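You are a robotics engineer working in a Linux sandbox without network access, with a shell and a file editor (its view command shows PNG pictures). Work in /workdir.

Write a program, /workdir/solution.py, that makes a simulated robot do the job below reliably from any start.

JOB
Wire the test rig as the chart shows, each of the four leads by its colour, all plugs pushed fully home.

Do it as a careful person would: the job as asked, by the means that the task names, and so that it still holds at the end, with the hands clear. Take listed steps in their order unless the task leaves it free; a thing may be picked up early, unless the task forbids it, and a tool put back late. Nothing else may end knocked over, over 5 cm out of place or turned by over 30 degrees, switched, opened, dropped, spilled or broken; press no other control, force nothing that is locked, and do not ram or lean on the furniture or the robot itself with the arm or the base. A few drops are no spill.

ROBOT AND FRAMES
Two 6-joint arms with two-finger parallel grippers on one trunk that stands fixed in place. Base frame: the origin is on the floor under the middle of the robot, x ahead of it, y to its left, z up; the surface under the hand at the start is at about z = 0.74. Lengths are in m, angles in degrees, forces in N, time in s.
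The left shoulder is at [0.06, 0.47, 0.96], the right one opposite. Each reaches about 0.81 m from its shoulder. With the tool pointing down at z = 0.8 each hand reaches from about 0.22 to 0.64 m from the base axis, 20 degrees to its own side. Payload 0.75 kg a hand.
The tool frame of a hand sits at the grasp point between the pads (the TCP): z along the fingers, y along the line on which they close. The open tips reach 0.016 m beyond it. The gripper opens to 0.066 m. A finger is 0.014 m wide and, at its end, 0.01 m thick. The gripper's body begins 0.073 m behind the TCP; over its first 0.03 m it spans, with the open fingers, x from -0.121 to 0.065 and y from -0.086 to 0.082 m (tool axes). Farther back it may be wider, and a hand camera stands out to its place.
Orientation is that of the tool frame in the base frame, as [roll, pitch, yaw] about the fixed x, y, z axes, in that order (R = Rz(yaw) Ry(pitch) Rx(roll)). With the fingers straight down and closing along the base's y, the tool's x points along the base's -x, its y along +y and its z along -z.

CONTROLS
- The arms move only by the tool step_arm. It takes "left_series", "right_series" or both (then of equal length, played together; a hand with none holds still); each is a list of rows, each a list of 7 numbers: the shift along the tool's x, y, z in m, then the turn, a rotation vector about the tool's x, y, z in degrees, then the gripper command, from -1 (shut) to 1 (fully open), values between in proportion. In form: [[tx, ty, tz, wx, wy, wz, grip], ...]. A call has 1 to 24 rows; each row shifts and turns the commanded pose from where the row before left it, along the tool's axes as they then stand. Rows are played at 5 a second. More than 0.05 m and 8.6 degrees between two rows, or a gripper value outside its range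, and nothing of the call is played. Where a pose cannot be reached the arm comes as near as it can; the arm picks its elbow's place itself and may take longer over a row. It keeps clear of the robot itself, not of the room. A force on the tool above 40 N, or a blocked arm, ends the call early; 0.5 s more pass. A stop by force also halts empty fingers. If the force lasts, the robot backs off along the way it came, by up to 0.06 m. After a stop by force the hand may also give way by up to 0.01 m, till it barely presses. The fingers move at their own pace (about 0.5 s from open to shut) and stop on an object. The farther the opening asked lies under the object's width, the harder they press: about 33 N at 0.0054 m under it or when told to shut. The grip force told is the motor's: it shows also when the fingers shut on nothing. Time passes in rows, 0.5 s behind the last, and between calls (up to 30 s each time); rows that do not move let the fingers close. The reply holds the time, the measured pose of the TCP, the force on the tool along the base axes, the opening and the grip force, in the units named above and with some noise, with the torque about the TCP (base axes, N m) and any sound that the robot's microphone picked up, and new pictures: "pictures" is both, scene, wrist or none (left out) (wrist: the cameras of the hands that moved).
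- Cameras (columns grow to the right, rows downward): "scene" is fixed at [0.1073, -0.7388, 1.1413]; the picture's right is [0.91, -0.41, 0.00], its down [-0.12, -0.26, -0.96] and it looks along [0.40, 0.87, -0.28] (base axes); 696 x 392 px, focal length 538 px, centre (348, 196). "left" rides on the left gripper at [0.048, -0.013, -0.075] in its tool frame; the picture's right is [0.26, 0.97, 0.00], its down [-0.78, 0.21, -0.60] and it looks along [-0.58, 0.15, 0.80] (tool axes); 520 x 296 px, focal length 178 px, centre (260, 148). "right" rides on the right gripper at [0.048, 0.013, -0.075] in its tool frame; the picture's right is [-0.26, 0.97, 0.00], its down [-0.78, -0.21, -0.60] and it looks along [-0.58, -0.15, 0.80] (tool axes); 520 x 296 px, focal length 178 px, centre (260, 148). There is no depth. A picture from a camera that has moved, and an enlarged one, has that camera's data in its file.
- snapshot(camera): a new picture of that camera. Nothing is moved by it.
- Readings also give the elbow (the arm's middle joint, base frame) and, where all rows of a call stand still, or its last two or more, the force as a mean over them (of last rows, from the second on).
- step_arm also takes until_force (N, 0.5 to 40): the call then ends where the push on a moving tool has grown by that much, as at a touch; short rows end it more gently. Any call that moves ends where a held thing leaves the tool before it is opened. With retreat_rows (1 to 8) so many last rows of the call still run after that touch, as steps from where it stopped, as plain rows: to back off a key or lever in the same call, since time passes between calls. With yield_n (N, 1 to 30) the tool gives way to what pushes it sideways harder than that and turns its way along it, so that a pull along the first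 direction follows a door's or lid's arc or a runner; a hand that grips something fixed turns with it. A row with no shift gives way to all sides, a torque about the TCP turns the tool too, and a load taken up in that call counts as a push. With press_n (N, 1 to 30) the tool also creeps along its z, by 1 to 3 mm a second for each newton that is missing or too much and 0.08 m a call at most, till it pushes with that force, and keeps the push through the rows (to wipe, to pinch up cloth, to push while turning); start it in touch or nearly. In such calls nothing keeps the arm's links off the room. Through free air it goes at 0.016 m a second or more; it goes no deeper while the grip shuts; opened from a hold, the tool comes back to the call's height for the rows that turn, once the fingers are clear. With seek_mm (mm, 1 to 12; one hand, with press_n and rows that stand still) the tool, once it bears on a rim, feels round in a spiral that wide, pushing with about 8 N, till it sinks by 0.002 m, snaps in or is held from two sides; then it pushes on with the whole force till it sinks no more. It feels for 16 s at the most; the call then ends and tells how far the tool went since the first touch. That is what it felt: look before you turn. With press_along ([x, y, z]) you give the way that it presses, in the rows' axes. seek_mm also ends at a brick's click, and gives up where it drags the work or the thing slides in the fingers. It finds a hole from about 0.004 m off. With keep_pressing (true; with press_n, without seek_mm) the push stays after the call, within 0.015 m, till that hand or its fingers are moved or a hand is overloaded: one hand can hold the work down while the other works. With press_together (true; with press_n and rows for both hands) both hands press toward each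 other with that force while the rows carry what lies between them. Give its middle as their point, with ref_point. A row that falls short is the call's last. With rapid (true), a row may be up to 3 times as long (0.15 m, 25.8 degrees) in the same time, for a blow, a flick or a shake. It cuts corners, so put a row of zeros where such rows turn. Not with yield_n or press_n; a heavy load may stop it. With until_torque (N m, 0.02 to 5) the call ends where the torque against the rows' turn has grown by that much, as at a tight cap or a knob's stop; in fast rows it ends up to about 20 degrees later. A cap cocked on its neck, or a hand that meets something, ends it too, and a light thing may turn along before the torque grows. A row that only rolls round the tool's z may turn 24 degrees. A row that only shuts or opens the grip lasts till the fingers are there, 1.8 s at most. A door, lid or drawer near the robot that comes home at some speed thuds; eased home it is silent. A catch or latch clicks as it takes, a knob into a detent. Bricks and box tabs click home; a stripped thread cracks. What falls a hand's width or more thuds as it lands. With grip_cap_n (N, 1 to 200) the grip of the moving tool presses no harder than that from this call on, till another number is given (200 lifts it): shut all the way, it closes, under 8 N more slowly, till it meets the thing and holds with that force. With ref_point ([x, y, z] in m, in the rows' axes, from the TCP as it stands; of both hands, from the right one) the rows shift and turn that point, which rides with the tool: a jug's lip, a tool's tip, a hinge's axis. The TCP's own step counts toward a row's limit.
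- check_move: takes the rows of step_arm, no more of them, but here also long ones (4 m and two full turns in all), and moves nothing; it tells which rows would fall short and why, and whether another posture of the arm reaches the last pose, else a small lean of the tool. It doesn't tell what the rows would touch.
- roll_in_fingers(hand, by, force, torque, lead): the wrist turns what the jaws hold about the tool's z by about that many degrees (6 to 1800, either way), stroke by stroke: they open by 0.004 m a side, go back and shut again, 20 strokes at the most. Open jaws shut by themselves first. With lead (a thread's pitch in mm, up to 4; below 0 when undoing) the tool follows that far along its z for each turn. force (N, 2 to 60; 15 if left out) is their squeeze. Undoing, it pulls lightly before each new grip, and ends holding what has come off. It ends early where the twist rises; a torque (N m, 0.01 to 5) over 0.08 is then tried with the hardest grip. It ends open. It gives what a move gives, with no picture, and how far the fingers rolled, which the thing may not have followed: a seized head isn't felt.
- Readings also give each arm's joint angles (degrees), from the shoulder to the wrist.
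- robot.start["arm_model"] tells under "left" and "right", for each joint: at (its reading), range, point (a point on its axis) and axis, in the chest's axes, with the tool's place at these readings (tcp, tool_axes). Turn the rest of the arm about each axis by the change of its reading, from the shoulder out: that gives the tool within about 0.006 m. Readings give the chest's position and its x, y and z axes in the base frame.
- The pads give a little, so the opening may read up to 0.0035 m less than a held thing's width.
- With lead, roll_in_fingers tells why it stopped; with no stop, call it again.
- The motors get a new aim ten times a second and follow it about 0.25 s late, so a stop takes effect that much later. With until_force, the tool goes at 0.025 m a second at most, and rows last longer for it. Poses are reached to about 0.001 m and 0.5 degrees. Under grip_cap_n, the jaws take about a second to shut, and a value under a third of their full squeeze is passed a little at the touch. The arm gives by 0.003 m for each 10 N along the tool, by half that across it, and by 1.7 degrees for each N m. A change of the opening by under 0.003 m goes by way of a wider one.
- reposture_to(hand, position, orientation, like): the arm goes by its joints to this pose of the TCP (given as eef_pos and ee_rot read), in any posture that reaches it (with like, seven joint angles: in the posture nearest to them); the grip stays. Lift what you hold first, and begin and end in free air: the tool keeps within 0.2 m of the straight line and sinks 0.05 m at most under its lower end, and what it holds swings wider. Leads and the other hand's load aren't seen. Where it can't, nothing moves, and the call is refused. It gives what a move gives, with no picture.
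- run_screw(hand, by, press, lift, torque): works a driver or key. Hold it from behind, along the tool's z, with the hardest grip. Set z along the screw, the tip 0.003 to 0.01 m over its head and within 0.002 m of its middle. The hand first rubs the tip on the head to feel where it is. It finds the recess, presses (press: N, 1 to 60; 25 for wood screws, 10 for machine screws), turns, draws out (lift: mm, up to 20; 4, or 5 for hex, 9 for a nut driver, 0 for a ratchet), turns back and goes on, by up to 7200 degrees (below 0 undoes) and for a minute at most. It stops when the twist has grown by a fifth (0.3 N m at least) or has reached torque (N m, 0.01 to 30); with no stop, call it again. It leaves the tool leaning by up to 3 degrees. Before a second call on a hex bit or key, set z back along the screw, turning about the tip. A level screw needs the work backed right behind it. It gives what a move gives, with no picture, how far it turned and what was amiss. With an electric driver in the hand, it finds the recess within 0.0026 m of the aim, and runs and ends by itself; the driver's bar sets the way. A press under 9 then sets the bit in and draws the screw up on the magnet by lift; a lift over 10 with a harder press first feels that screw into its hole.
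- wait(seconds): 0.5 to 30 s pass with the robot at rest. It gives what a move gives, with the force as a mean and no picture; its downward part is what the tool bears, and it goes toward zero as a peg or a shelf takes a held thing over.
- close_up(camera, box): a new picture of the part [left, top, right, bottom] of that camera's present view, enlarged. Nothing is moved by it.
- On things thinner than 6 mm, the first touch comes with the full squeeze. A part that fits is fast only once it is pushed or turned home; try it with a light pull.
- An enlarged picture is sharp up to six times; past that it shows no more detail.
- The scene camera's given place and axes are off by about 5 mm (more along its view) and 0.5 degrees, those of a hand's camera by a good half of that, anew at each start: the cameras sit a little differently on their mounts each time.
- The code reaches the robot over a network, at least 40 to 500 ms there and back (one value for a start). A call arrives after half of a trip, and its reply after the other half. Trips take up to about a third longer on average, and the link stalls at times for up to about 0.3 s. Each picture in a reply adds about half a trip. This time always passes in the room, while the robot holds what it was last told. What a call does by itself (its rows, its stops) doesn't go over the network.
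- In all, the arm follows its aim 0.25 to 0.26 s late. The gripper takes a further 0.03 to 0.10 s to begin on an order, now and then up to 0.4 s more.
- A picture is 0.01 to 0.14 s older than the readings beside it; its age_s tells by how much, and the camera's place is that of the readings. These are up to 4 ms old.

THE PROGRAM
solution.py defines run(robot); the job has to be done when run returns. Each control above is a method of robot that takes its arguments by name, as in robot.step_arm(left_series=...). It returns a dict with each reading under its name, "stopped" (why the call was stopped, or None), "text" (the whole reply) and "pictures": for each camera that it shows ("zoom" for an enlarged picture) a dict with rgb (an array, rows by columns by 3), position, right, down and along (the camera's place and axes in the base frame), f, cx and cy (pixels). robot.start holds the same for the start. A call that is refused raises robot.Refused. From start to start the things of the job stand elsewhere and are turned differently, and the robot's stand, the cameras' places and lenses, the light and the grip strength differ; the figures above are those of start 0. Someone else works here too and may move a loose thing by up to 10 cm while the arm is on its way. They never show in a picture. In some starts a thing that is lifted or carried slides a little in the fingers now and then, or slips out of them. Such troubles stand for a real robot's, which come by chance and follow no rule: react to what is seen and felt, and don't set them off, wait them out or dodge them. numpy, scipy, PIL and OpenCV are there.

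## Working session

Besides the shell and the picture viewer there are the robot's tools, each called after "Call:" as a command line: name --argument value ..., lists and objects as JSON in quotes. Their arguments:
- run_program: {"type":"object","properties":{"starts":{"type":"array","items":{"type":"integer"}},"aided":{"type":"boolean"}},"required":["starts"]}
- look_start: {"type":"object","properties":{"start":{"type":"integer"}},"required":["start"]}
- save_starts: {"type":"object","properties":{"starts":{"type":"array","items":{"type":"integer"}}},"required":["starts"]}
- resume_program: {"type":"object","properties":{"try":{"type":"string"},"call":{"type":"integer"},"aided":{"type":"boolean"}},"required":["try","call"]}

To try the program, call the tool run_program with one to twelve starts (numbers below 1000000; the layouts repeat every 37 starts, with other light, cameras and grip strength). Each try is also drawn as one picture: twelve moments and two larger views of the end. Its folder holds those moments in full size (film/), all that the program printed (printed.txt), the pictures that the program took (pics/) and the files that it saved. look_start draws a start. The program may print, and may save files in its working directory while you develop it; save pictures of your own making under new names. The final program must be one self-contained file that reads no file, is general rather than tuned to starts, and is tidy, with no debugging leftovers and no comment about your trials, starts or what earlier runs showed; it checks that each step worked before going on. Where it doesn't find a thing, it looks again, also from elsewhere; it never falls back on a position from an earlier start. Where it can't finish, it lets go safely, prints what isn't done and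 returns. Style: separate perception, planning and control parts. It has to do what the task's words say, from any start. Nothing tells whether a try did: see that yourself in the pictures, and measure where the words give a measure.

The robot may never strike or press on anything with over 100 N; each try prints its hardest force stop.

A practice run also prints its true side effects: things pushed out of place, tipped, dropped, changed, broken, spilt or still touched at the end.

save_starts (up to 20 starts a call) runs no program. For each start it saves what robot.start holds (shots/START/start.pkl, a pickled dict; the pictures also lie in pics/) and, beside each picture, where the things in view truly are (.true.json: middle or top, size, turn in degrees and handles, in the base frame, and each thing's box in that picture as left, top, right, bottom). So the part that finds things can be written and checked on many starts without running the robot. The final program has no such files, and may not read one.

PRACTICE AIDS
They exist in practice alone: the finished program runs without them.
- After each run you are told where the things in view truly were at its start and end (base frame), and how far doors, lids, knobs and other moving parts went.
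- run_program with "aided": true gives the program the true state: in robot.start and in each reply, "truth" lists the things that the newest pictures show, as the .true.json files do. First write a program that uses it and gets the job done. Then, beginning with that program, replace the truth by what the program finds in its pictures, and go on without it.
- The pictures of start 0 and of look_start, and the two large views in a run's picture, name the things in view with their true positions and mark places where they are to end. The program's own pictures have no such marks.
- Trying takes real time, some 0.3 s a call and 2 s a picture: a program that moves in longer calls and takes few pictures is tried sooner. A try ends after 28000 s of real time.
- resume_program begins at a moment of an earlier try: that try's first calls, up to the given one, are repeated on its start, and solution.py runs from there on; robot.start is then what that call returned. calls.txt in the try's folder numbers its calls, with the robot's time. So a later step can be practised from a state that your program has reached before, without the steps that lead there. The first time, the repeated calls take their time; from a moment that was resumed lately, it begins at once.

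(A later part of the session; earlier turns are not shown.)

```bash
cd /workdir/dev; cat src/c_fit.py src/d_silhouette.py
```

```text
# ======================================================================================
# Perception: pictures, and fitting a model's edges to them
# ======================================================================================

class Picture:
    """A colour-balanced picture. Points are given in the camera's frame."""

    def __init__(self, data, gains=1.0):
        self.rgb = (np.asarray(data["rgb"], np.float32) * gains).astype(np.float32)
        self.focal, self.centre = data["f"], np.array([data["cx"], data["cy"]])
        self.given_pose = frame(data["position"], np.array([data["right"], data["down"], data["along"]]).T)
        self.size = np.array(self.rgb.shape[1::-1])
        self.hidden = np.zeros(self.rgb.shape[:2], np.float32)

    def project(self, points):
        return points[..., :2] / np.maximum(points[..., 2:], 1e-3) * self.focal + self.centre

    def outline(self, points):
        return cv2.convexHull(np.round(self.project(points).clip(-9999, 9999) - 0.5).astype(np.int32))

    def hide(self, solids, margin):
        """Set aside what lies behind these convex solids."""
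        self.hidden[:] = 0
        for corners in solids:
            outline = self.outline(corners)
            cv2.fillConvexPoly(self.hidden, outline, 1)
            cv2.polylines(self.hidden, [outline], True, 1, max(1, int(2 * margin * self.focal)))

    def shows(self, pixels):
        return sample(self.hidden, pixels, 1) < 0.01


def sample(image, pixels, outside=0):
    """Bilinear values of an image at pixel places of any shape."""
    places = np.asarray(pixels, np.float32).reshape(-1, 2) - 0.5
    count = len(places)
    places = np.concatenate([places, np.zeros((1024 - count % 1024, 2), np.float32)]).reshape(-1, 1024, 2)
    values = cv2.remap(image, places, None, cv2.INTER_LINEAR, borderValue=(outside,) * 4)
    return values.reshape(-1, *image.shape[2:])[:count].reshape(pixels.shape[:-1] + image.shape[2:])


def mark_pixels(picture, pose, marks):
    """Pixel, unit normal and half width in the picture of each mark of a model at `pose`."""
    pixels = picture.project(carry(pose, marks.point))
    along = unit(picture.project(carry(pose, marks.point + 1e-5 * marks.along)) - pixels)
    normal = along[:, ::-1] * (1, -1)
    scale = ((picture.project(carry(pose, marks.point + 1e-5 * marks.side)) - pixels) * normal).sum(1) / 1e-5
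    return pixels, normal * np.where(scale < 0, -1, 1)[:, None], np.abs(scale) * marks.width / 2


def find_marks(picture, pose, marks, reach):
    """Search across each mark for its edge. Returns the marks in view, their pixels, normals and weights."""
    pixels, normal, half = mark_pixels(picture, pose, marks)
    seen = picture.shows(pixels + 2 * normal) & picture.shows(pixels - 2 * normal)
    narrow_search = reach <= np.maximum(2.5, 2.2 * MM * picture.focal / carry(pose, marks.point)[:, 2])
    seen &= (marks.width == 0) | (half > 0.15) & narrow_search
    marks, pixels, normal, half = pick(marks, seen), pixels[seen], normal[seen], np.maximum(half[seen], 1)
    step = max(0.5, reach / 16)
    offsets = np.arange(-reach - step, reach + 1.5 * step, step)
    smooth = cv2.GaussianBlur(picture.rgb, (0, 0), 0.6)
    along = normal[:, None, ::-1] * (1, -1)

    def colour(shift):
        places = pixels[:, None] + (offsets + shift)[..., None] * normal[:, None]
        return sum(sample(smooth, places + k * along, np.nan) for k in (-1, 0, 1)) / 3

    def rise(shift):
        change = colour(shift + 1) - colour(shift - 1)
        return np.where(marks.tint.any(1)[:, None], (change * marks.tint[:, None]).sum(-1), np.abs(change).mean(-1))

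    up, down = rise(-half[:, None]), -rise(half[:, None])
    response = np.where(marks.width[:, None] > 0, up + down - 0.6 * np.abs(up - down), rise(0))
    response = np.nan_to_num(response) * picture.shows(pixels[:, None] + offsets[:, None] * normal[:, None])
    inner = response[:, 1:-1]
    peaks = np.where((inner >= response[:, :-2]) & (inner > response[:, 2:]), inner.clip(0), 0)
    best = (np.sqrt(peaks) * (1 - 0.5 * (offsets[1:-1] / reach) ** 2)).argmax(1)
    rows = np.arange(len(best))
    before, top, after = (response[rows, best + k] for k in range(3))
    offset = offsets[best + 1] + step * np.clip(0.5 * (before - after) / (before - 2 * top + after - 1e-6), -1, 1)
    return marks, pixels + offset[:, None] * normal, normal, np.clip((peaks[rows, best] - 4) / 12, 0, 1)


Fit = namedtuple("Fit", "pose share count covariance")


def fit_pose(pictures, model, pivot, guess, doubt, reaches, start=None):
    """Pose of a model in the camera's frame, from pictures that were taken in one place.

    The model may differ from `guess` by shifts and turns in the frame `pivot`; `doubt` is
    their spread or covariance. `model(picture, pose)` gives its marks, `reaches` the search
    widths as angles.
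    """
    base = inverse(pivot) @ guess
    change = np.eye(4) if start is None else inverse(pivot) @ start @ inverse(base)
    prior = np.linalg.inv(doubt if doubt.ndim == 2 else np.diag(doubt ** 2))
    for reach in reaches:
        found = []
        for picture in pictures:
            pose, pixels = pivot @ change @ base, max(2.0, reach * picture.focal)
            found.append((picture, pixels, *find_marks(picture, pose, model(picture, pose), pixels)))
        for _ in range(4):
            matrix, vector = prior.copy(), -prior @ gap(change, np.eye(4))
            matched = count = 0
            for picture, pixels, marks, target, normal, weight in found:
                local = carry(change @ base, marks.point)
                points = carry(pivot, local)
                miss = ((target - picture.project(points)) * normal).sum(1)
                slope = np.c_[normal, -(normal * points[:, :2]).sum(1) / points[:, 2]]
                slope = slope * picture.focal / points[:, 2:] @ pivot[:3, :3]
                rows = np.c_[slope, np.cross(local - change[:3, 3], slope)]
                noise = 0.8 + picture.focal / 500
                trust = weight / (1 + (miss / (0.3 * pixels)) ** 2) ** 2 / max(noise, 0.5 * pixels) ** 2
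                matrix += rows.T * trust @ rows
                vector += rows.T * trust @ miss
                matched += ((np.abs(miss) < 0.8 * noise) & (weight > 0.2)).sum()
                count += len(miss)
            change = moved(change, np.linalg.solve(matrix, vector))
    return Fit(pivot @ change @ base, matched / max(count, 1), matched, np.linalg.inv(matrix))


def edge_scores(picture, poses, marks, blur):
    """How well the step edges among the marks agree with the picture, for each of many poses."""
    marks = pick(marks, marks.width == 0)
    smooth = cv2.GaussianBlur(picture.rgb, (0, 0), blur)
    normal = mark_pixels(picture, poses[len(poses) // 2], marks)[1] * 1.5 * blur
    scores = []
    for chunk in np.array_split(poses, 1 + len(poses) // 400):
        pixels = picture.project(marks.point @ chunk[:, :3, :3].transpose(0, 2, 1) + chunk[:, None, :3, 3])
        inner, outer = ((sample(smooth, pixels + sign * normal, np.nan) * marks.tint).sum(-1) for sign in (-1, 1))
        contrast = np.nan_to_num((outer - inner) / (np.abs(outer) + np.abs(inner) + 30)).clip(-0.35, 0.35)
        scores.append((contrast * picture.shows(pixels)).mean(1) / 0.35)
    return np.concatenate(scores)


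def find_rig(picture):
    """The rig's pose in the base frame from the scene camera, or None."""
    camera = inverse(picture.given_pose)
    places = grid(np.arange(0.36, 0.68, 0.005), np.arange(-0.2, 0.42, 0.008), np.arange(-8, 9, 4) * DEG)
    poses = np.array([camera @ flat(x, y, BENCH_Z, yaw) for x, y, yaw in places])
    guess = poses[edge_scores(picture, poses, pick(RIG_MARKS, slice(0, None, 3)), 2.0).argmax()]
    fit = fit_pose([picture], lambda *_: RIG_MARKS, guess, guess, spread((15, 15, 6), (0.5, 0.5, 4)),
                   (0.012, 0.008, 0.005, 0.003))
    rig = picture.given_pose @ fit.pose
    return flat(rig[0, 3], rig[1, 3], BENCH_Z, heading(rig)) if fit.share > 0.3 else None
def silhouette_marks(picture, pose, solids, tints, pitch):
    """Marks along the outlines of convex solids, each of which covers those that follow it."""
    eye = inverse(pose)[:3, 3]
    pixels = [picture.project(carry(pose, corners)).astype(np.float32) for corners in solids]
    orders = [cv2.convexHull(p, returnPoints=False)[:, 0] for p in pixels]
    parts = []
    for index, (corners, order, tint) in enumerate(zip(solids, orders, tints)):
        ring, sides = corners[order], []
        for start, end in zip(ring, np.roll(ring, -1, 0)):
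            side = unit(np.cross(end - start, start - eye))
            side *= np.sign(side @ (start - corners.mean(0)))
            if np.linalg.norm(end - start) > 1.5 * MM:
                sides.append(edge(start / MM, end / MM, side, tint, pitch=pitch))
        marks = joined(sides)
        beside = picture.project(carry(pose, marks.point + 0.4 * MM * marks.side))
        free = np.ones(len(beside), bool)
        for other in range(index):
            free &= ~inside(pixels[other][orders[other]], beside)
        parts.append(pick(marks, free))
    return joined(parts)


def inside(polygon, points):
    """Which points lie in a convex polygon."""
    sides, offsets = np.roll(polygon, -1, 0) - polygon, points[:, None] - polygon
    cross = sides[:, 0] * offsets[..., 1] - sides[:, 1] * offsets[..., 0]
    return (cross >= 0).all(1) | (cross <= 0).all(1)


def fit_mount(picture, mount, opening):
    """The camera's place on the gripper, from the outline of the fingertips."""
    solids = finger_solids(opening)

    def model(picture, pose):
        marks = silhouette_marks(picture, pose, solids[:2], [BRIGHT] * 2, 1.0)
        return pick(marks, marks.point[:, 2] > -15 * MM)

    guess = inverse(mount)
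    poses = np.array([guess @ frame(shift) for shift in grid(*[np.arange(-9, 9.1, 1.5) * MM] * 3)])
    start = poses[edge_scores(picture, poses, model(picture, guess), 0.008 * picture.focal).argmax()]
    return fit_pose([picture], model, guess, guess, spread(5, 0.2), (0.025, 0.015, 0.008, 0.004), start)


def plug_model(kind, colour):
    body, nose, sleeve = PLUG_SOLIDS[kind]

    def model(picture, pose):
        marks = silhouette_marks(picture, pose, [sleeve, body, nose], [TINTS[colour]] * 2 + [ANY], 1.0)
        on_sleeve = marks.point[:, 0] < -(SHAPES[kind].length + 0.01) * MM
        over_body = inside(picture.outline(carry(pose, body))[:, 0], picture.project(carry(pose, marks.point)))
        return pick(marks, ~on_sleeve | ~over_body & (np.abs(marks.along[:, 0]) > 0.9))

    return model
```

```bash
cd /workdir/dev; cat src/k_kinematics.py src/m_arm.py
```

```text
# ======================================================================================
# Planning: what an arm can reach, and where it truly is
# ======================================================================================

MOVING_JOINTS = [0, 1, 3, 4, 5, 6]
FINGERS_DOWN = np.diag([-1.0, 1.0, -1.0])


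def tool_axes(yaw, lean):
    """Fingers down, leaning forward by `lean` along the heading `yaw`."""
    return turn((0, 0, yaw)) @ turn((0, -lean, 0)) @ FINGERS_DOWN


def angle_about(axis, start, end):
    start, end = start - axis * (start @ axis), end - axis * (end @ axis)
    return np.arctan2(axis @ np.cross(start, end), start @ end)


class Kinematics:
    def __init__(self, start, side):
        model, chest = start["arm_model"][side], np.array([0, 0, start["chest position"][2]])
        self.rest, self.limits = (np.array(model[key])[MOVING_JOINTS] * DEG for key in ("at", "range"))
        self.points = np.array(model["point"])[MOVING_JOINTS] + chest
        self.axes = unit(np.array(model["axis"])[MOVING_JOINTS])
        self.tool = frame(model["tcp"] + chest, Rotation.from_matrix(np.array(model["tool_axes"]).T).as_matrix())

    def chain(self, joints):
        """The tool's pose and Jacobian at these joint angles."""
        pose, axes, points = np.eye(4), [], []
        for axis, point, angle in zip(self.axes, self.points, joints - self.rest):
            axes.append(pose[:3, :3] @ axis)
            points.append(carry(pose, point))
            rotation = turn(axis * angle)
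            pose = pose @ frame(point - rotation @ point, rotation)
        pose = pose @ self.tool
        return pose, np.c_[np.cross(axes, pose[:3, 3] - points), axes].T

    def joints(self, pose):
        """Joint angles for a tool pose, elbow up and wrist unflipped; None beyond the arm's length."""
        shoulder, elbow, wrist = self.points[[1, 2, 4]]
        axes, change = self.axes, np.zeros(6)
        reach = carry(pose @ inverse(self.tool), wrist) - shoulder
        upper, fore = elbow - shoulder, wrist - elbow
        bend = (reach @ reach - upper @ upper - fore @ fore) / (2 * np.linalg.norm(upper) * np.linalg.norm(fore))
        if abs(bend) > 1:
            return None
        change[0] = angle_about(axes[0], wrist - shoulder, reach)
        change[2] = np.arccos(bend) - angle_about(axes[2], upper, fore)
        swing, fold = turn(axes[0] * change[0]), turn(axes[2] * change[2])
        change[1] = angle_about(axes[1], upper + fold @ fore, swing.T @ reach)
        left = (swing @ turn(axes[1] * change[1]) @ fold).T @ pose[:3, :3] @ self.tool[:3, :3].T
        pointing = self.tool[:3, 2]
        change[3] = angle_about(axes[3], pointing, left @ pointing)
        change[4] = np.arccos(np.clip(left @ pointing @ unit(fore), -1, 1)) - np.arccos(pointing @ unit(fore))
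        left = (turn(axes[3] * change[3]) @ turn(axes[4] * change[4])).T @ left
        change[5] = angle_about(axes[5], axes[4], left @ axes[4])
        return wrap(self.rest + change)

    def margin(self, pose):
        """How far a pose is from joint limits, a straight elbow and a straight wrist, as an angle."""
        joints = self.joints(pose)
        if joints is None:
            return -1.0
        return min((joints - self.limits[:, 0]).min(), (self.limits[:, 1] - joints).min(),
                   joints[2] - 12 * DEG, joints[4] - 12 * DEG)


class Calibration:
    """Kalman estimate of where the tool truly is in the rig's frame, given its reading.

    States: six joint offsets, the error of the rig's place and heading, and a six-vector
    for what is left, which fades as the tool travels.
    """
    LEFTOVER = spread(1.5, 0.7) ** 2

    def __init__(self, kinematics, rig):
        self.kinematics, self.rig = kinematics, rig
        self.state, self.last = np.zeros(16), None
        self.covariance = np.diag(np.r_[np.array([0.8, 1, 1, 2.2, 2.2, 2.2]) * DEG, 10 * MM, 10 * MM, 3 * MM,
                                        0.7 * DEG, np.sqrt(self.LEFTOVER)] ** 2)

    def memory(self, reading):
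        if self.last is None:
            return 0.0
        return 0.9 * np.exp(-np.linalg.norm(gap(reading, self.last) / spread(200, 40)))

    def effect(self, reading):
        joints = self.kinematics.joints(reading)
        jacobian = self.kinematics.chain(self.kinematics.rest if joints is None else joints)[1]
        about_rig = np.r_[np.cross((0, 0, 1), reading[:3, 3] - self.rig[:3, 3]), 0, 0, 1]
        return np.c_[jacobian, np.eye(6)[:, :3], about_rig, np.eye(6)]

    def forecast(self, reading):
        kept = np.r_[np.ones(10), np.full(6, self.memory(reading))]
        fresh = np.diag(np.r_[np.zeros(10), self.LEFTOVER] * (1 - kept ** 2))
        return self.state * kept, self.covariance * np.outer(kept, kept) + fresh

    def true_pose(self, reading):
        return inverse(self.rig) @ moved(reading, self.effect(reading) @ self.forecast(reading)[0])

    def uncertainty(self, reading):
        effect = self.effect(reading)
        return effect @ self.forecast(reading)[1] @ effect.T

    def reading_for(self, pose):
        reading = self.rig @ pose
        for _ in range(3):
            reading = moved(reading, gap(self.rig @ pose, self.rig @ self.true_pose(reading)))
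        return reading

    def update(self, reading, pose, remaining):
        """Take in a pose that was fitted with `uncertainty` as its prior; `remaining` is the fit's covariance."""
        effect, before = self.effect(reading), self.uncertainty(reading)
        state, covariance = self.forecast(reading)
        gain = covariance @ effect.T @ np.linalg.inv(before)
        self.state = state + gain @ (gap(self.rig @ pose, reading) - effect @ state)
        self.covariance, self.last = covariance - gain @ (before - remaining) @ gain.T, reading
# ======================================================================================
# Control: one arm and its camera
# ======================================================================================

FULL_OPENING = 0.066


def between(start, end, step, angle):
    """Poses on the straight way from one pose to another, without the first."""
    way = gap(end, start)
    count = int(max(np.linalg.norm(way[:3]) / step, np.linalg.norm(way[3:]) / angle)) + 1
    return [moved(start, way * (k + 1) / count) for k in range(count)]


class Arm:
    """Moves one hand. Targets are true poses in the rig's frame."""

    # How far a joint's command runs ahead before friction lets the joint follow.
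    SLACK = np.array([0.15, 0.8, 0.45, 0.22, 0.22, 0.3]) * DEG

    def __init__(self, robot, side, rig):
        self.robot, self.side = robot, side
        self.kinematics = Kinematics(robot.start, side)
        self.calibration = Calibration(self.kinematics, rig)
        self.take(robot.start)
        self.aim, self.grip, self.lead = self.reading, 1.0, np.zeros(6)

    def take(self, reply):
        self.reply = reply
        self.joints = np.array(reply[self.side + "_joint angles"])[MOVING_JOINTS] * DEG
        self.reading, self.jacobian = self.kinematics.chain(self.joints)
        self.opening = reply[self.side + "_gripper_width"]
        self.force = np.array(reply[self.side + "_contact_force"])

    @property
    def pose(self):
        return self.calibration.true_pose(self.reading)

    def margin(self, pose):
        return self.kinematics.margin(self.calibration.reading_for(pose))

    def play(self, aims, **options):
        """Send the commanded pose through `aims`. False if the arm was stopped or fell short."""
        for first in range(0, len(aims), 24):
            rows, path, before = [], [self.aim] + aims[first:first + 24], self.joints
            for aim in path[1:]:
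                step = gap(inverse(self.aim) @ aim, np.eye(4))
                rows.append([*step[:3].tolist(), *(step[3:] / DEG).tolist(), self.grip])
                self.aim = aim
            self.take(self.robot.step_arm(**{self.side + "_series": rows, "pictures": "none", **options}))
            if self.reply["stopped"] or any("out of reach" in key for key in self.reply):
                self.aim, self.lead = self.reading, np.zeros(6)
                return False
            self.track_slack(path, self.joints - before)
        return True

    def track_slack(self, path, went):
        commands = [joints for joints in map(self.kinematics.joints, path) if joints is not None]
        steps = wrap(np.diff(commands, axis=0)) if len(commands) > 1 else np.zeros((1, 6))
        for step in steps:
            self.lead = np.clip(self.lead + step, -self.SLACK, self.SLACK)
        if len(steps) == 1:
            sliding = (went * steps[0] > 0) & (np.abs(went) > 0.15 * DEG) & (np.abs(went) > 0.5 * np.abs(steps[0]))
            self.lead = np.where(sliding, np.sign(went) * self.SLACK, self.lead)

    def travel(self, *targets, step=0.03, **options):
        aims = [self.aim]
        for target in targets:
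            aims += between(aims[-1], self.calibration.reading_for(target), step, 7 * DEG)
        return self.play(aims[1:], **options)

    def miss(self, target, tip):
        """From the frame `tip` on the tool to where it is with the tool at `target`."""
        return gap(target @ tip, self.pose @ tip)

    def correct(self, miss, tolerance, tip, **options):
        """One small move in joint space that takes up the slack and spares joints a reversal."""
        jacobian = self.jacobian.copy()
        jacobian[:3] += np.cross(jacobian[3:].T, self.reading[:3, :3] @ tip[:3, 3]).T
        rows, wanted = jacobian / tolerance[:, None], (miss.reshape(2, 3) @ self.calibration.rig[:3, :3].T).ravel()
        freedom = np.full(6, 4 * DEG)
        for _ in range(3):
            step = np.linalg.solve(rows.T @ rows + np.diag(freedom ** -2), rows.T @ (wanted / tolerance))
            take_up = np.sign(step) * self.SLACK - self.lead
            freedom = np.where(np.abs(step) < 0.2 * np.abs(take_up), 1e-5, freedom)
        step = step + np.where(freedom > 1e-5, take_up, 0)
        commanded = self.kinematics.joints(self.aim)
        if commanded is None:
            return False
        aim = moved(self.aim, gap(self.kinematics.chain(commanded + step)[0], self.kinematics.chain(commanded)[0]))
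        return self.play(between(self.aim, aim, 0.04, 8 * DEG), **options)

    def settle(self, target, tolerance, tip=np.eye(4), tries=8):
        """Work off the joints' friction until the frame `tip` on the tool is within tolerance."""
        for _ in range(tries):
            miss = self.miss(target, tip)
            if (np.abs(miss) < tolerance).all():
                return True
            if not self.correct(0.85 * miss, tolerance, tip):
                break
        return False

    def set_opening(self, opening):
        self.grip = float(np.clip(2 * opening / FULL_OPENING - 1, -1, 1))
        self.play([self.aim])


class Eye:
    """The camera on a hand."""

    def __init__(self, arm):
        self.arm, self.gains = arm, 1.0
        picture = Picture(arm.robot.start["pictures"][arm.side])
        self.mount = inverse(arm.reading) @ picture.given_pose
        self.size, self.focal, self.centre = picture.size, picture.focal, picture.centre

    @property
    def pose(self):
        return self.arm.pose @ self.mount

    def take(self, data):
        picture = Picture(data, self.gains)
        return picture

    def mask(self, picture, solids, margin):
        picture.hide([carry(inverse(self.mount), corners) for corners in solids], margin)

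    def fit_held(self, picture, held, kind, colour, search=False):
        """A held plug's pose on the tool."""
        self.mask(picture, finger_solids(self.arm.opening)[int(self.mount[1, 3] < 0)::2], 0.002)
        guess, model, start = inverse(self.mount) @ held, plug_model(kind, colour), None
        middle = guess @ frame((-SHAPES[kind].length / 2 * MM, 0, 0))
        if search:
            steps = grid(np.arange(-6, 6.1, 1) * MM, [0], np.arange(-4, 4.1, 0.5) * MM, [0], np.arange(-15, 16, 3) * DEG, [0])
            poses = np.array([middle @ nudge(step) @ inverse(middle) @ guess for step in steps])
            start = poses[edge_scores(picture, poses, model(picture, guess), 2.0).argmax()]
        fit = fit_pose([picture], model, middle, guess, spread((4, 0.5, 2.5), (1, 8, 1)), (0.025, 0.015, 0.01, 0.005), start)
        return fit._replace(pose=self.mount @ fit.pose)

    def wide(self):
        self.arm.play([self.arm.aim], pictures="wrist")
        return self.take(self.arm.reply["pictures"][self.arm.side])

    def close(self, point, zoom):
        """An enlarged picture round a point that is given in the camera's frame."""
        half = self.size / zoom / 2
        middle = np.clip(point[:2] / point[2] * self.focal + self.centre, half, self.size - half)
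        box = np.round(np.r_[middle - half, middle + half]).astype(int).tolist()
        return self.take(self.arm.robot.close_up(camera=self.arm.side, box=box)["pictures"]["zoom"])

    def calibrate_mount(self):
        for zoom in (1.5, 2.5):
            picture = self.close(carry(inverse(self.mount), (0, 0, 0.008)), zoom)
            fit = fit_mount(picture, self.mount, self.arm.opening)
            self.mount = inverse(fit.pose)
        return fit.share > 0.6

    def locate(self, pictures, search=False, carried=()):
        """Correct the arm's calibration by the rig as it shows in these pictures."""
        for picture in pictures:
            self.mask(picture, finger_solids(self.arm.opening) + list(carried), 0.012)
        arm, reading = self.arm, self.arm.reading
        guess, prior = inverse(self.pose), arm.calibration.uncertainty(reading)
        pivot, start = guess @ frame(arm.pose[:3, 3]), None
        if search:
            turns = grid(*[np.arange(-9, 9.1, 1.5) * DEG] * 3)
            poses = np.array([pivot @ frame(rotation=turn(vector)) @ inverse(pivot) @ guess for vector in turns])
            start = poses[edge_scores(pictures[0], poses, RIG_MARKS, 2.5).argmax()]
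        reaches = (0.05, 0.04, 0.03, 0.02, 0.012, 0.007, 0.004)
        fit = fit_pose(pictures, lambda *_: RIG_MARKS, pivot, guess, prior, reaches, start)
        if fit.share > 0.5 and fit.count > 60:
            arm.calibration.update(reading, inverse(self.mount @ fit.pose), fit.covariance)
        return fit
```

```bash
cd /workdir/dev; cat kit.py exp.py replay.py show.py viz.py build.py; ls /workdir/runs
```

```text
import numpy as np, pickle, os, time, cv2
from scipy.spatial.transform import Rotation as Rot
np.set_printoptions(precision=4,suppress=True,linewidth=170)
def rv(v): return Rot.from_rotvec(v).as_matrix()
def logR(R): return Rot.from_matrix(R).as_rotvec()
def T(R,p):
    M=np.eye(4); M[:3,:3]=R; M[:3,3]=p; return M
def inv(M): return T(M[:3,:3].T,-M[:3,:3].T@M[:3,3])
def pose(r,h): return T(Rot.from_euler('xyz',r[h+'_ee_rot'],degrees=True).as_matrix(),r[h+'_eef_pos'])
DOWN=np.diag([-1.,1,-1])
def ori(yaw,pitch,roll=0):
    return Rot.from_euler('z',yaw,degrees=True).as_matrix()@Rot.from_euler('x',roll,degrees=True).as_matrix()@Rot.from_euler('y',-pitch,degrees=True).as_matrix()@DOWN
def campose(p): return T(np.array([p['right'],p['down'],p['along']]).T,p['position'])
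class Log:
    def __init__(s,robot):
        s.r=robot; s.start=robot.start; s.Refused=robot.Refused; s.f=open('log.pkl','wb'); s.n=0
        s._w('start',{},robot.start)
    def _w(s,n,k,r):
        r=dict(r); r['pictures']={c:{**p,'rgb':None,'png':cv2.imencode('.png',np.ascontiguousarray(p['rgb']))[1].tobytes()} for c,p in (r.get('pictures') or {}).items()}
        pickle.dump((n,k,r),s.f); s.f.flush()
    def __getattr__(s,n):
        def f(**k):
            r=getattr(s.r,n)(**k); s.n+=1; s._w(n,k,r); return r
        return f
def readlog(d):
    out=[]
    with open(d+'/log.pkl','rb') as f:
        while True:
            try: n,k,r=pickle.load(f)
            except EOFError: break
            for p in r['pictures'].values(): p['rgb']=cv2.imdecode(np.frombuffer(p.pop('png'),np.uint8),1)
            out.append((n,k,r))
    return out
class Kin:
    def __init__(s,start,h):
        m=start['arm_model'][h]; i=[0,1,3,4,5,6]
        s.at=np.radians(np.array(m['at'])[i]); s.rng=np.radians(np.array(m['range'])[i])
        s.pt=np.array(m['point'])[i]+[0,0,0.96]; s.ax=np.array(m['axis'])[i]; s.ax/=np.linalg.norm(s.ax,axis=1)[:,None]
        s.T0=T(Rot.from_matrix(np.array(m['tool_axes']).T).as_matrix(),np.array(m['tcp'])+[0,0,0.96])
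    def fk(s,q):
        M=np.eye(4); ax=[];pt=[]
        for j in range(6):
            ax.append(M[:3,:3]@s.ax[j]); pt.append(M[:3,:3]@s.pt[j]+M[:3,3])
            R=rv(s.ax[j]*(q[j]-s.at[j])); M=M@T(R,s.pt[j]-R@s.pt[j])
        M=M@s.T0; ax=np.array(ax); pt=np.array(pt)
        return M,np.vstack([np.cross(ax,M[:3,3]-pt).T,ax.T])
    def ik(s,M,q):
        q=np.array(q,float)
        for _ in range(40):
            F,J=s.fk(q); e=np.r_[M[:3,3]-F[:3,3],logR(M[:3,:3]@F[:3,:3].T)]
            if np.abs(e).max()<1e-6: break
            d=np.linalg.solve(J.T@J+1e-5*np.eye(6),J.T@e); q+=d/max(1,np.abs(d).max()/0.3)
        return q,np.abs(e).max()
def joints(r,h): return np.radians(np.array(r[h+'_joint angles'])[[0,1,3,4,5,6]])
class Bot:
    def __init__(s,robot):
        s.r=Log(robot); s.last=robot.start; s.cmd={h:pose(robot.start,h) for h in('left','right')}; s.g={'left':1,'right':1}
    def rows(s,h,M,step=0.025,ang=6,g=None):
        M0=s.cmd[h]; g=s.g[h] if g is None else g
        w=logR(M0[:3,:3].T@M[:3,:3]); d=M[:3,3]-M0[:3,3]
        n=int(max(np.linalg.norm(d)/step,np.degrees(np.linalg.norm(w))/ang))+1
        rows=[];Rc=M0[:3,:3]
        for i in range(n):
            rows.append([float(x) for x in (*(Rc.T@d/n),*np.degrees(w/n),g)]); Rc=Rc@rv(w/n)
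        return rows
    def go(s,h,M,g=None,hold=1,step=0.025,ang=6,**k):
        if g is not None: s.g[h]=g
        rows=s.rows(h,M,step,ang)+[[0,0,0,0,0,0,s.g[h]]]*hold
        k.setdefault('pictures','none')
        for i in range(0,len(rows),24):
            kk=dict(k)
            if i+24<len(rows): kk['pictures']='none'
            r=s.r.step_arm(**{h+'_series':rows[i:i+24]},**kk)
            if r['stopped']: print('STOP',r['stopped']); break
        s.cmd[h]=M.copy(); s.last=r; return r
    def err(s,h,M):
        P=pose(s.last,h); return np.r_[(M[:3,3]-P[:3,3])*1000,np.degrees(logR(M[:3,:3]@P[:3,:3].T))]
    def zoom(s,cam,c,k):
        W,H=(696,392) if cam=='scene' else (520,296)
        w,h=W/k/2,H/k/2; x=min(max(c[0],w),W-w); y=min(max(c[1],h),H-h)
        return s.r.close_up(camera=cam,box=[round(x-w),round(y-h),round(x+w),round(y+h)])['pictures']['zoom']
def proj(p,X,C=None):
    C=campose(p) if C is None else C
    Y=(np.asarray(X)-C[:3,3])@C[:3,:3]; return Y[...,:2]/Y[...,2:]*p['f']+[p['cx'],p['cy']]
def angle_about(ax,a,b):
    a=a-ax*(a@ax); b=b-ax*(b@ax); return np.arctan2(ax@np.cross(a,b),a@b)
def aik(k,M):
    S=k.pt[1]; E0=k.pt[2]; W0=k.pt[4]; ax=k.ax
    W=M[:3,3]+M[:3,:3]@(k.T0[:3,:3].T@(W0-k.T0[:3,3]))
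    l1=np.linalg.norm(E0-S); l2=np.linalg.norm(W0-E0); d=np.zeros(6)
    c=((W-S)@(W-S)-l1*l1-l2*l2)/(2*l1*l2)
    if abs(c)>1: return None
    d[0]=angle_about(ax[0],W0-S,W-S); R=rv(ax[0]*d[0])
    d[2]=np.arccos(c)-angle_about(ax[2],E0-S,W0-E0)
    d[1]=angle_about(ax[1],E0-S+rv(ax[2]*d[2])@(W0-E0),R.T@(W-S))
    R=(R@rv(ax[1]*d[1])@rv(ax[2]*d[2])).T@M[:3,:3]@k.T0[:3,:3].T
    z0=k.T0[:3,2]; z=R@z0; f=(W0-E0)/l2
    d[3]=angle_about(ax[3],z0,z); d[4]=np.arccos(z@f)-np.arccos(z0@f)
    R=(rv(ax[3]*d[3])@rv(ax[4]*d[4])).T@R
    d[5]=angle_about(ax[5],ax[4],R@ax[4])
    return (k.at+d+np.pi)%(2*np.pi)-np.pi
class Replay:
    """serves the first n calls from an earlier log, then the live robot"""
    def __init__(s,robot,run,n,quiet=False):
        import glob
        s.log=readlog(glob.glob(f'/workdir/runs/{run}*')[0]); s.r=robot; s.start=s.log[0][2]; s.i=0; s.N=n; s.Refused=getattr(robot,'Refused',RuntimeError); s.quiet=quiet
    def __getattr__(s,n):
        def f(**k):
            s.i+=1
            if s.i>s.N:
                if s.r is None: raise SystemExit
                return getattr(s.r,n)(**k)
            ln,lk,r=s.log[s.i]
            same=ln==n and set(lk)==set(k) and all(np.shape(lk[a])==np.shape(k[a]) and (np.allclose(lk[a],k[a],atol=2e-4) if not isinstance(k[a],str) else lk[a]==k[a]) for a in k)
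            if not same and not s.quiet: print('REPLAY differs',s.i,ln,n); s.quiet=True
            return r
        return f
import sys; sys.path.insert(0,'/workdir/dev')
from sol import *
import kit
np.set_printoptions(precision=1,suppress=True,linewidth=190)
U=np.r_[[1e3]*3,[57.3]*3]
def say(r,skip=('joint','elbow','chest','allow','left_')):
    print(' | '.join(l for l in r['text'].splitlines() if not any(k in l for k in skip)))
def true_plug(t,rig):
    kind='banana' if 'banana' in t['name'] else t['name'].split()[1]; sh=SHAPES[kind]
    yaw=wrap((t['yaw']+90)*DEG); yaw=yaw if abs(yaw)<np.pi/2 else wrap(yaw+np.pi)
    return inverse(rig)@flat(*t['centre'][:2],.74+sh.height/2000,yaw)@frame((((sh.length+SLEEVE+sh.nose)/2-sh.nose)*MM,0,0))
def grasp_pose(P,kind,lean,back=None):
    sh=SHAPES[kind]; back=sh.length/2+2 if back is None else back
    p=carry(P,(-back*MM,0,0)); p[2]=(8.9*np.sin(lean)+15.3*np.cos(lean))*MM
    return frame(p,tool_axes(heading(P),lean))
def setup(robot,sides):
    rig=find_rig(Picture(robot.start['pictures']['scene'])); out={}
    for h in sides:
        a=Arm(robot,h,rig); e=Eye(a); s=1 if h=='left' else -1
        a.grip=0; a.travel(frame((-.10,s*.12-.03,.13),tool_axes(0,30*DEG)))
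        print('mount',e.calibrate_mount(),e.mount[:3,3]*1e3); a.set_opening(.066)
        f=e.locate([e.wide()],True); print('loc',f.share,f.count,a.calibration.state*57.3); out[h]=a,e
    return rig,out
def pick_up(a,e,P,kind,colour,lean,back=None):
    G=grasp_pose(P,kind,lean,back); a.grip=2*(SHAPES[kind].width+16)/66-1
    H=moved(G,(-.02*np.cos(heading(P)),-.02*np.sin(heading(P)),.035)); a.travel(H); a.settle(H,spread(4,2))
    w=e.wide(); f=e.locate([w]); print('loc',f.share,f.count)
    g=inverse(e.pose)@P; z=e.close(carry(g,(-.012,0,0)),3.5)
    f=fit_pose([z],plug_model(kind,colour),g,g,spread((8,8,1.5),(1,1,6)),(.08,.06,.04,.02,.01,.005)); print('plug',f.share,gap(e.pose@f.pose,P)*U); P=e.pose@f.pose
    G=grasp_pose(P,kind,lean,back); H=moved(G,(0,0,.012)); a.travel(H); a.settle(H,spread((1.5,1.5,3),1.5))
    for k in range(10):
        a.play([moved(a.aim,(0,0,-.003))]); print(' down',gap(a.pose,G)*U,(a.aim-a.reading)[2,3].round(4),a.reply[a.side+'_contact_force'])
        if k>3 and (a.aim-a.reading)[2,3]<-.008: break
    e.wide(); a.set_opening(0); print('shut',a.opening,a.reply[a.side+'_gripper_force'],gap(a.pose,G)*U); held=inverse(a.pose)@P
    a.travel(moved(a.pose,(0,0,.03)),step=.01)
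    return in_hand(a,e,held,kind,colour)
def in_hand(a,e,held,kind,colour):
    e.wide(); g=inverse(e.mount)@held; z=e.close(carry(g,(-.012,0,0)),3.5)
    f=fit_pose([z],plug_model(kind,colour),g,g,spread((4,2,3),(2,8,2)),(.05,.04,.03,.02,.01,.005)); new=e.mount@f.pose
    print('held',f.share,f.count,gap(inverse(held)@new,np.eye(4))*U,new[:3,3]*1e3,a.opening); return new
def align(a,e,held,name,standoff,n=2):
    kind=SOCKETS[name].kind; tip=held@frame((SHAPES[kind].nose*MM,0,0))
    G=socket_pose(name)@frame((-standoff,0,0))@inverse(tip); a.travel(G,step=.015)
    for k in range(n):
        ok=a.settle(G,spread((2,.8,.8),1.5),tip[:3,3]); w=e.wide(); z=e.close(carry(inverse(e.pose)@socket_pose(name),(0,0,-.012)),3)
        f=e.locate([w,z]); print('align',ok,round(f.share,2),f.count,gap(a.pose@tip,socket_pose(name))*U)
    a.settle(G,spread((2,.8,.8),1.5),tip[:3,3]); print('  ',gap(a.pose@tip,socket_pose(name))*U)
    return tip
def truth(r,colour): print([(t['name'],t['centre'],t['yaw'],t['tilt']) for t in r.get('truth',[]) if colour in t['name'] and 'plug' in t['name']])
"""offline replay of solution.py on a log with overlays of every fit: replay.py RUN 'sel' [k]"""
import sys; sys.path.insert(0,'/workdir/dev'); sys.path.insert(0,'/workdir')
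from viz import *
import kit,os
FITS=[]
orig=S.fit_pose
def hook(pictures,model,pivot,guess,doubt,reaches,start=None):
    f=orig(pictures,model,pivot,guess,doubt,reaches,start); FITS.append((pictures,model,guess,f,R.i)); return f
S.fit_pose=hook
def overlay(i,k=2):
    ps,model,guess,f,n=FITS[i]; out=[]
    for p in ps:
        mk,tg,nr,w=S.find_marks(p,f.pose,model(p,f.pose),3)
        a=draw(p,[(guess,model(p,guess),(255,255,0)),(f.pose,model(p,f.pose),(0,0,255))],k=k,flip=False)
        for u in tg[w>.2]: cv2.circle(a,tuple(np.round((u*k-.5)*8).astype(int).tolist()),6,(0,255,0),-1,cv2.LINE_AA,3)
        a=np.ascontiguousarray(a[::-1,::-1]); cv2.putText(a,f'fit{i} c{n} {f.share:.2f} {f.count}',(4,16),0,.6,(255,0,255),1); out.append(a)
    return out
if __name__=='__main__':
    R=kit.Replay(None,sys.argv[1],10**6); R.N=len(R.log)-1
    kit.Log=lambda r:R; kit.Replay=lambda *a,**k:R; R.n=0
    import solution
    try: solution.run(R)
    except SystemExit: pass
    print([(i,f[4]) for i,f in enumerate(FITS)])
    tile([a for i in eval(sys.argv[2]) for a in overlay(i)],2,'/workdir/view/g.png')
import sys; sys.path.insert(0,'/workdir/dev')
from kit import *; from grid import grid
import glob
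def pics(run):
    d=glob.glob(f'/workdir/runs/{run}*')[0]; out=[]
    for i,(n,k,r) in enumerate(readlog(d)):
        for c,p in r['pictures'].items():
            p=dict(p); p['cam']=k.get('camera',c); p['zoom']=c=='zoom'; p['call']=i; p['r']=r; out.append(p)
    return out
if __name__=='__main__':
    P=pics(sys.argv[1]); sel=eval(sys.argv[2]) if len(sys.argv)>2 else range(len(P))
    cols=int(sys.argv[3]) if len(sys.argv)>3 else 4; flip=len(sys.argv)>4
    print(len(P))
    sel=[i for i in sel if i<len(P)]
    def im(p):
        a=p['rgb'][:,:,::-1]
        if p['cam']=='scene': a=cv2.resize(a,(520,293),interpolation=cv2.INTER_AREA)
        elif flip: a=a[::-1,::-1]
        return a
    grid([im(P[i]) for i in sel],cols,'/workdir/view/g.png',[f"{i} c{P[i]['call']} {P[i]['cam']}" for i in sel])
import sys; sys.path.insert(0,'/workdir/dev')
import numpy as np, cv2, pickle
import sol as S
from grid import grid as tile
def draw(pic,items=(),k=2,flip=True,gam=.7,hid=True):
    a=(255*(pic.rgb.clip(0,255)/255)**gam).astype(np.uint8)[:,:,::-1]
    a=cv2.resize(a,None,fx=k,fy=k,interpolation=cv2.INTER_CUBIC)
    if hid:
        m=cv2.resize(pic.hidden,a.shape[1::-1])>.5
        cs,_=cv2.findContours(m.astype(np.uint8),cv2.RETR_LIST,cv2.CHAIN_APPROX_SIMPLE); cv2.drawContours(a,cs,-1,(255,128,0),1)
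    for pose,pts,col in items:
        pts=pts.point if hasattr(pts,'point') else pts
        for u in pic.project(S.carry(pose,pts)):
            if np.abs(u).max()<5000: cv2.circle(a,tuple(np.round((u*k-.5)*8).astype(int).tolist()),6,col,-1,cv2.LINE_AA,3)
    return np.ascontiguousarray(a[::-1,::-1]) if flip else a
def load(s): return pickle.load(open(f'/workdir/shots/{s}/start.pkl','rb'))
import glob
def build():
    s='\n\n'.join(open(f).read() for f in sorted(glob.glob('/workdir/dev/src/[a-z]_*.py')))
    open('/workdir/dev/sol.py','w').write(s)
if __name__=='__main__': build()
003_start0
004_start0
005_start0
006_start0
007_start0
008_start0
009_start0
```

```bash
cd /workdir; cat solution.py; ls runs/007_start0 runs/008_start0; cat runs/007_start0/printed.txt | head -80; cat runs/007_start0/calls.txt | head -80; ls runs/007_start0/*.py runs/008_start0/*.py 2>/dev/null
```

```text
import sys; sys.path.insert(0,'/workdir/dev')
from exp import *
def run(robot):
    robot=kit.Log(robot)
    rig,o=setup(robot,['right']); a,e=o['right']
    a.travel(frame((-.07,-.146,.07),tool_axes(0,30*DEG)))
    def st(d):
        a.play([moved(a.aim,np.array(d)*MM)],pictures='wrist')
    for k in range(3): st((0,0,0))
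    for ax in range(3):
        for s in [1]*7+[-1]*14+[1]*7: st(np.eye(3)[ax]*2*s)
    for k in range(6): st((.02*(-1)**k,0,0))
    for k in range(8):
        a.play([moved(a.aim,(-.02,0,0))]); a.play(between(a.aim,moved(a.aim,(.02,0,0)),.0051 if k<4 else .00101,1),pictures='wrist')
runs/007_start0:
calls.txt
film
film.png
log.pkl
pics
printed.txt
solution.py

runs/008_start0:
calls.txt
film
film.png
log.pkl
pics
printed.txt
solution.py
mount True [ 47.4  12.4 -77.3]
loc 0.9655172413793104 560 [ 0.5  0.2  0.1 -0.9 -3.2  1.6 -0.8 -0.2 -0.1 -0.1 -0.  -0.  -0.   0.4 -0.6  0. ]
loc 0.9333333333333333 196
plug 0.8865979381443299 [-4.2  5.6 -2.6 -0.3 -0.2  0.9]
 down [-0.4 -0.3 10.7  0.3 -0.1 -0.1] -0.0052 [-2.7, -2.8, 3.0]
 down [ 1.   0.5  7.4  0.3 -0.1 -0.2] -0.0049 [-2.6, -2.9, 2.7]
 down [ 0.5  0.2  4.6  0.2 -0.1  0.1] -0.0051 [-2.2, -3.8, 2.2]
 down [-0.5 -0.3  1.6  0.2 -0.1  0.1] -0.0052 [-1.9, -3.1, 2.4]
 down [-1.4  0.4 -2.1  0.2 -0.1  0.1] -0.0045 [-2.1, -3.6, 2.6]
 down [-0.6  1.3 -2.8  0.4  0.   0. ] -0.0068 [-4.1, -5.0, 5.2]
 down [-0.5  1.7 -2.9  0.3 -0.1 -0.1] -0.0097 [-7.0, -8.0, 10.2]
shut 0.0153 33.4 [ 1.7  1.5 -3.   0.5 -0.2  0.1]
held 0.6666666666666666 28 [ 0.9  1.1  0.4  0.5 -0.3 -0.2] [-5.8 -0.5 18.3] 0.0153
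align True 0.81 287 [-7.   1.8  1.   0.1 -0.   0.5]
align False 0.8 282 [-7.4 -1.2  0.2 -0.1  0.   0.1]
   [-9.5 -0.2 -0.   0.   0.2 -0.1]
held 0.5116279069767442 22 [ 1.  -2.1 -1.3  0.2 -4.8  0.1] [-5.9 -2.5 19.8] 0.0152
align False 0.78 275 [-1.3 -2.1 -1.  -0.2 -0.3 -0.5]
   [-3.3 -0.4 -0.1 -0.2  0.  -0.3]
t: 98.4 | right_eef_pos: [0.5157, -0.0995, 0.819] | right_ee_rot: [-178.5, 24.5, 179.9] | right_contact_force: [-4.6, -3.3, 0.5] | right_mean force: [-7.72, -2.96, 0.58] | right_torque: [0.03, -0.08, 0.0] | right_gripper_width: 0.0147 | right_gripper_force: 32.8 | the right tool went since the first touch: [0.078, 0.0033, 0.0152]
[81.1  6.2 22.9  1.1 -1.3 -0.4]
held 0.36585365853658536 15 [-1.8  0.7  0.1 -0.3 -0.4 -0.9] [-4.2 -1.9 19.1] 0.0147
t: 100.6 | right_eef_pos: [0.5159, -0.0995, 0.8189] | right_ee_rot: [-178.5, 24.5, 179.9] | right_contact_force: [-3.1, -4.4, -0.1] | right_mean force: [-3.16, -3.35, 0.8] | right_torque: [0.04, -0.03, 0.05] | right_gripper_width: 0.0147 | right_gripper_force: 32.7
[80.9  6.6 22.4  1.2 -1.  -0.4]
1 2.6 s step_arm
2 2.9 s close_up
3 3.5 s close_up
4 4.9 s step_arm
5 5.9 s step_arm
6 7.7 s step_arm
7 8.7 s step_arm
8 9.7 s step_arm
9 10.2 s close_up
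10 11.6 s step_arm
11 12.5 s step_arm
12 13.6 s step_arm
13 14.5 s step_arm
14 15.5 s step_arm
15 16.5 s step_arm
16 17.6 s step_arm
17 18.6 s step_arm
18 19.6 s step_arm
19 20.6 s step_arm
20 22.0 s step_arm
21 23.6 s step_arm
22 24.6 s step_arm
23 25.0 s close_up
24 26.8 s step_arm
25 27.8 s step_arm
26 28.8 s step_arm
27 29.8 s step_arm
28 30.8 s step_arm
29 31.8 s step_arm
30 32.8 s step_arm
31 33.8 s step_arm
32 34.8 s step_arm
33 35.8 s step_arm
34 36.3 s close_up
35 37.5 s step_arm
36 38.5 s step_arm
37 39.5 s step_arm
38 40.5 s step_arm
39 41.5 s step_arm
40 42.5 s step_arm
41 43.5 s step_arm
42 44.5 s step_arm
43 45.5 s step_arm
44 46.5 s step_arm
45 47.5 s step_arm
46 48.0 s close_up
47 49.2 s step_arm
48 50.2 s step_arm
49 52.2 s step_arm
50 53.3 s step_arm
51 54.3 s step_arm
52 55.3 s step_arm
53 56.3 s step_arm
54 57.3 s step_arm
55 58.3 s step_arm
56 59.3 s step_arm
57 60.3 s step_arm
58 60.8 s close_up
59 62.0 s step_arm
60 63.0 s step_arm
61 64.0 s step_arm
62 65.0 s step_arm
63 66.1 s step_arm
64 67.8 s step_arm
65 68.8 s step_arm
66 69.9 s step_arm
67 70.8 s step_arm
68 71.8 s step_arm
69 72.8 s step_arm
70 73.8 s step_arm
71 74.3 s close_up
72 75.5 s step_arm
73 76.5 s step_arm
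74 77.5 s step_arm
75 78.6 s step_arm
76 79.6 s step_arm
77 80.6 s step_arm
78 81.6 s step_arm
79 82.6 s step_arm
80 83.6 s step_arm
runs/007_start0/solution.py
runs/008_start0/solution.py
```

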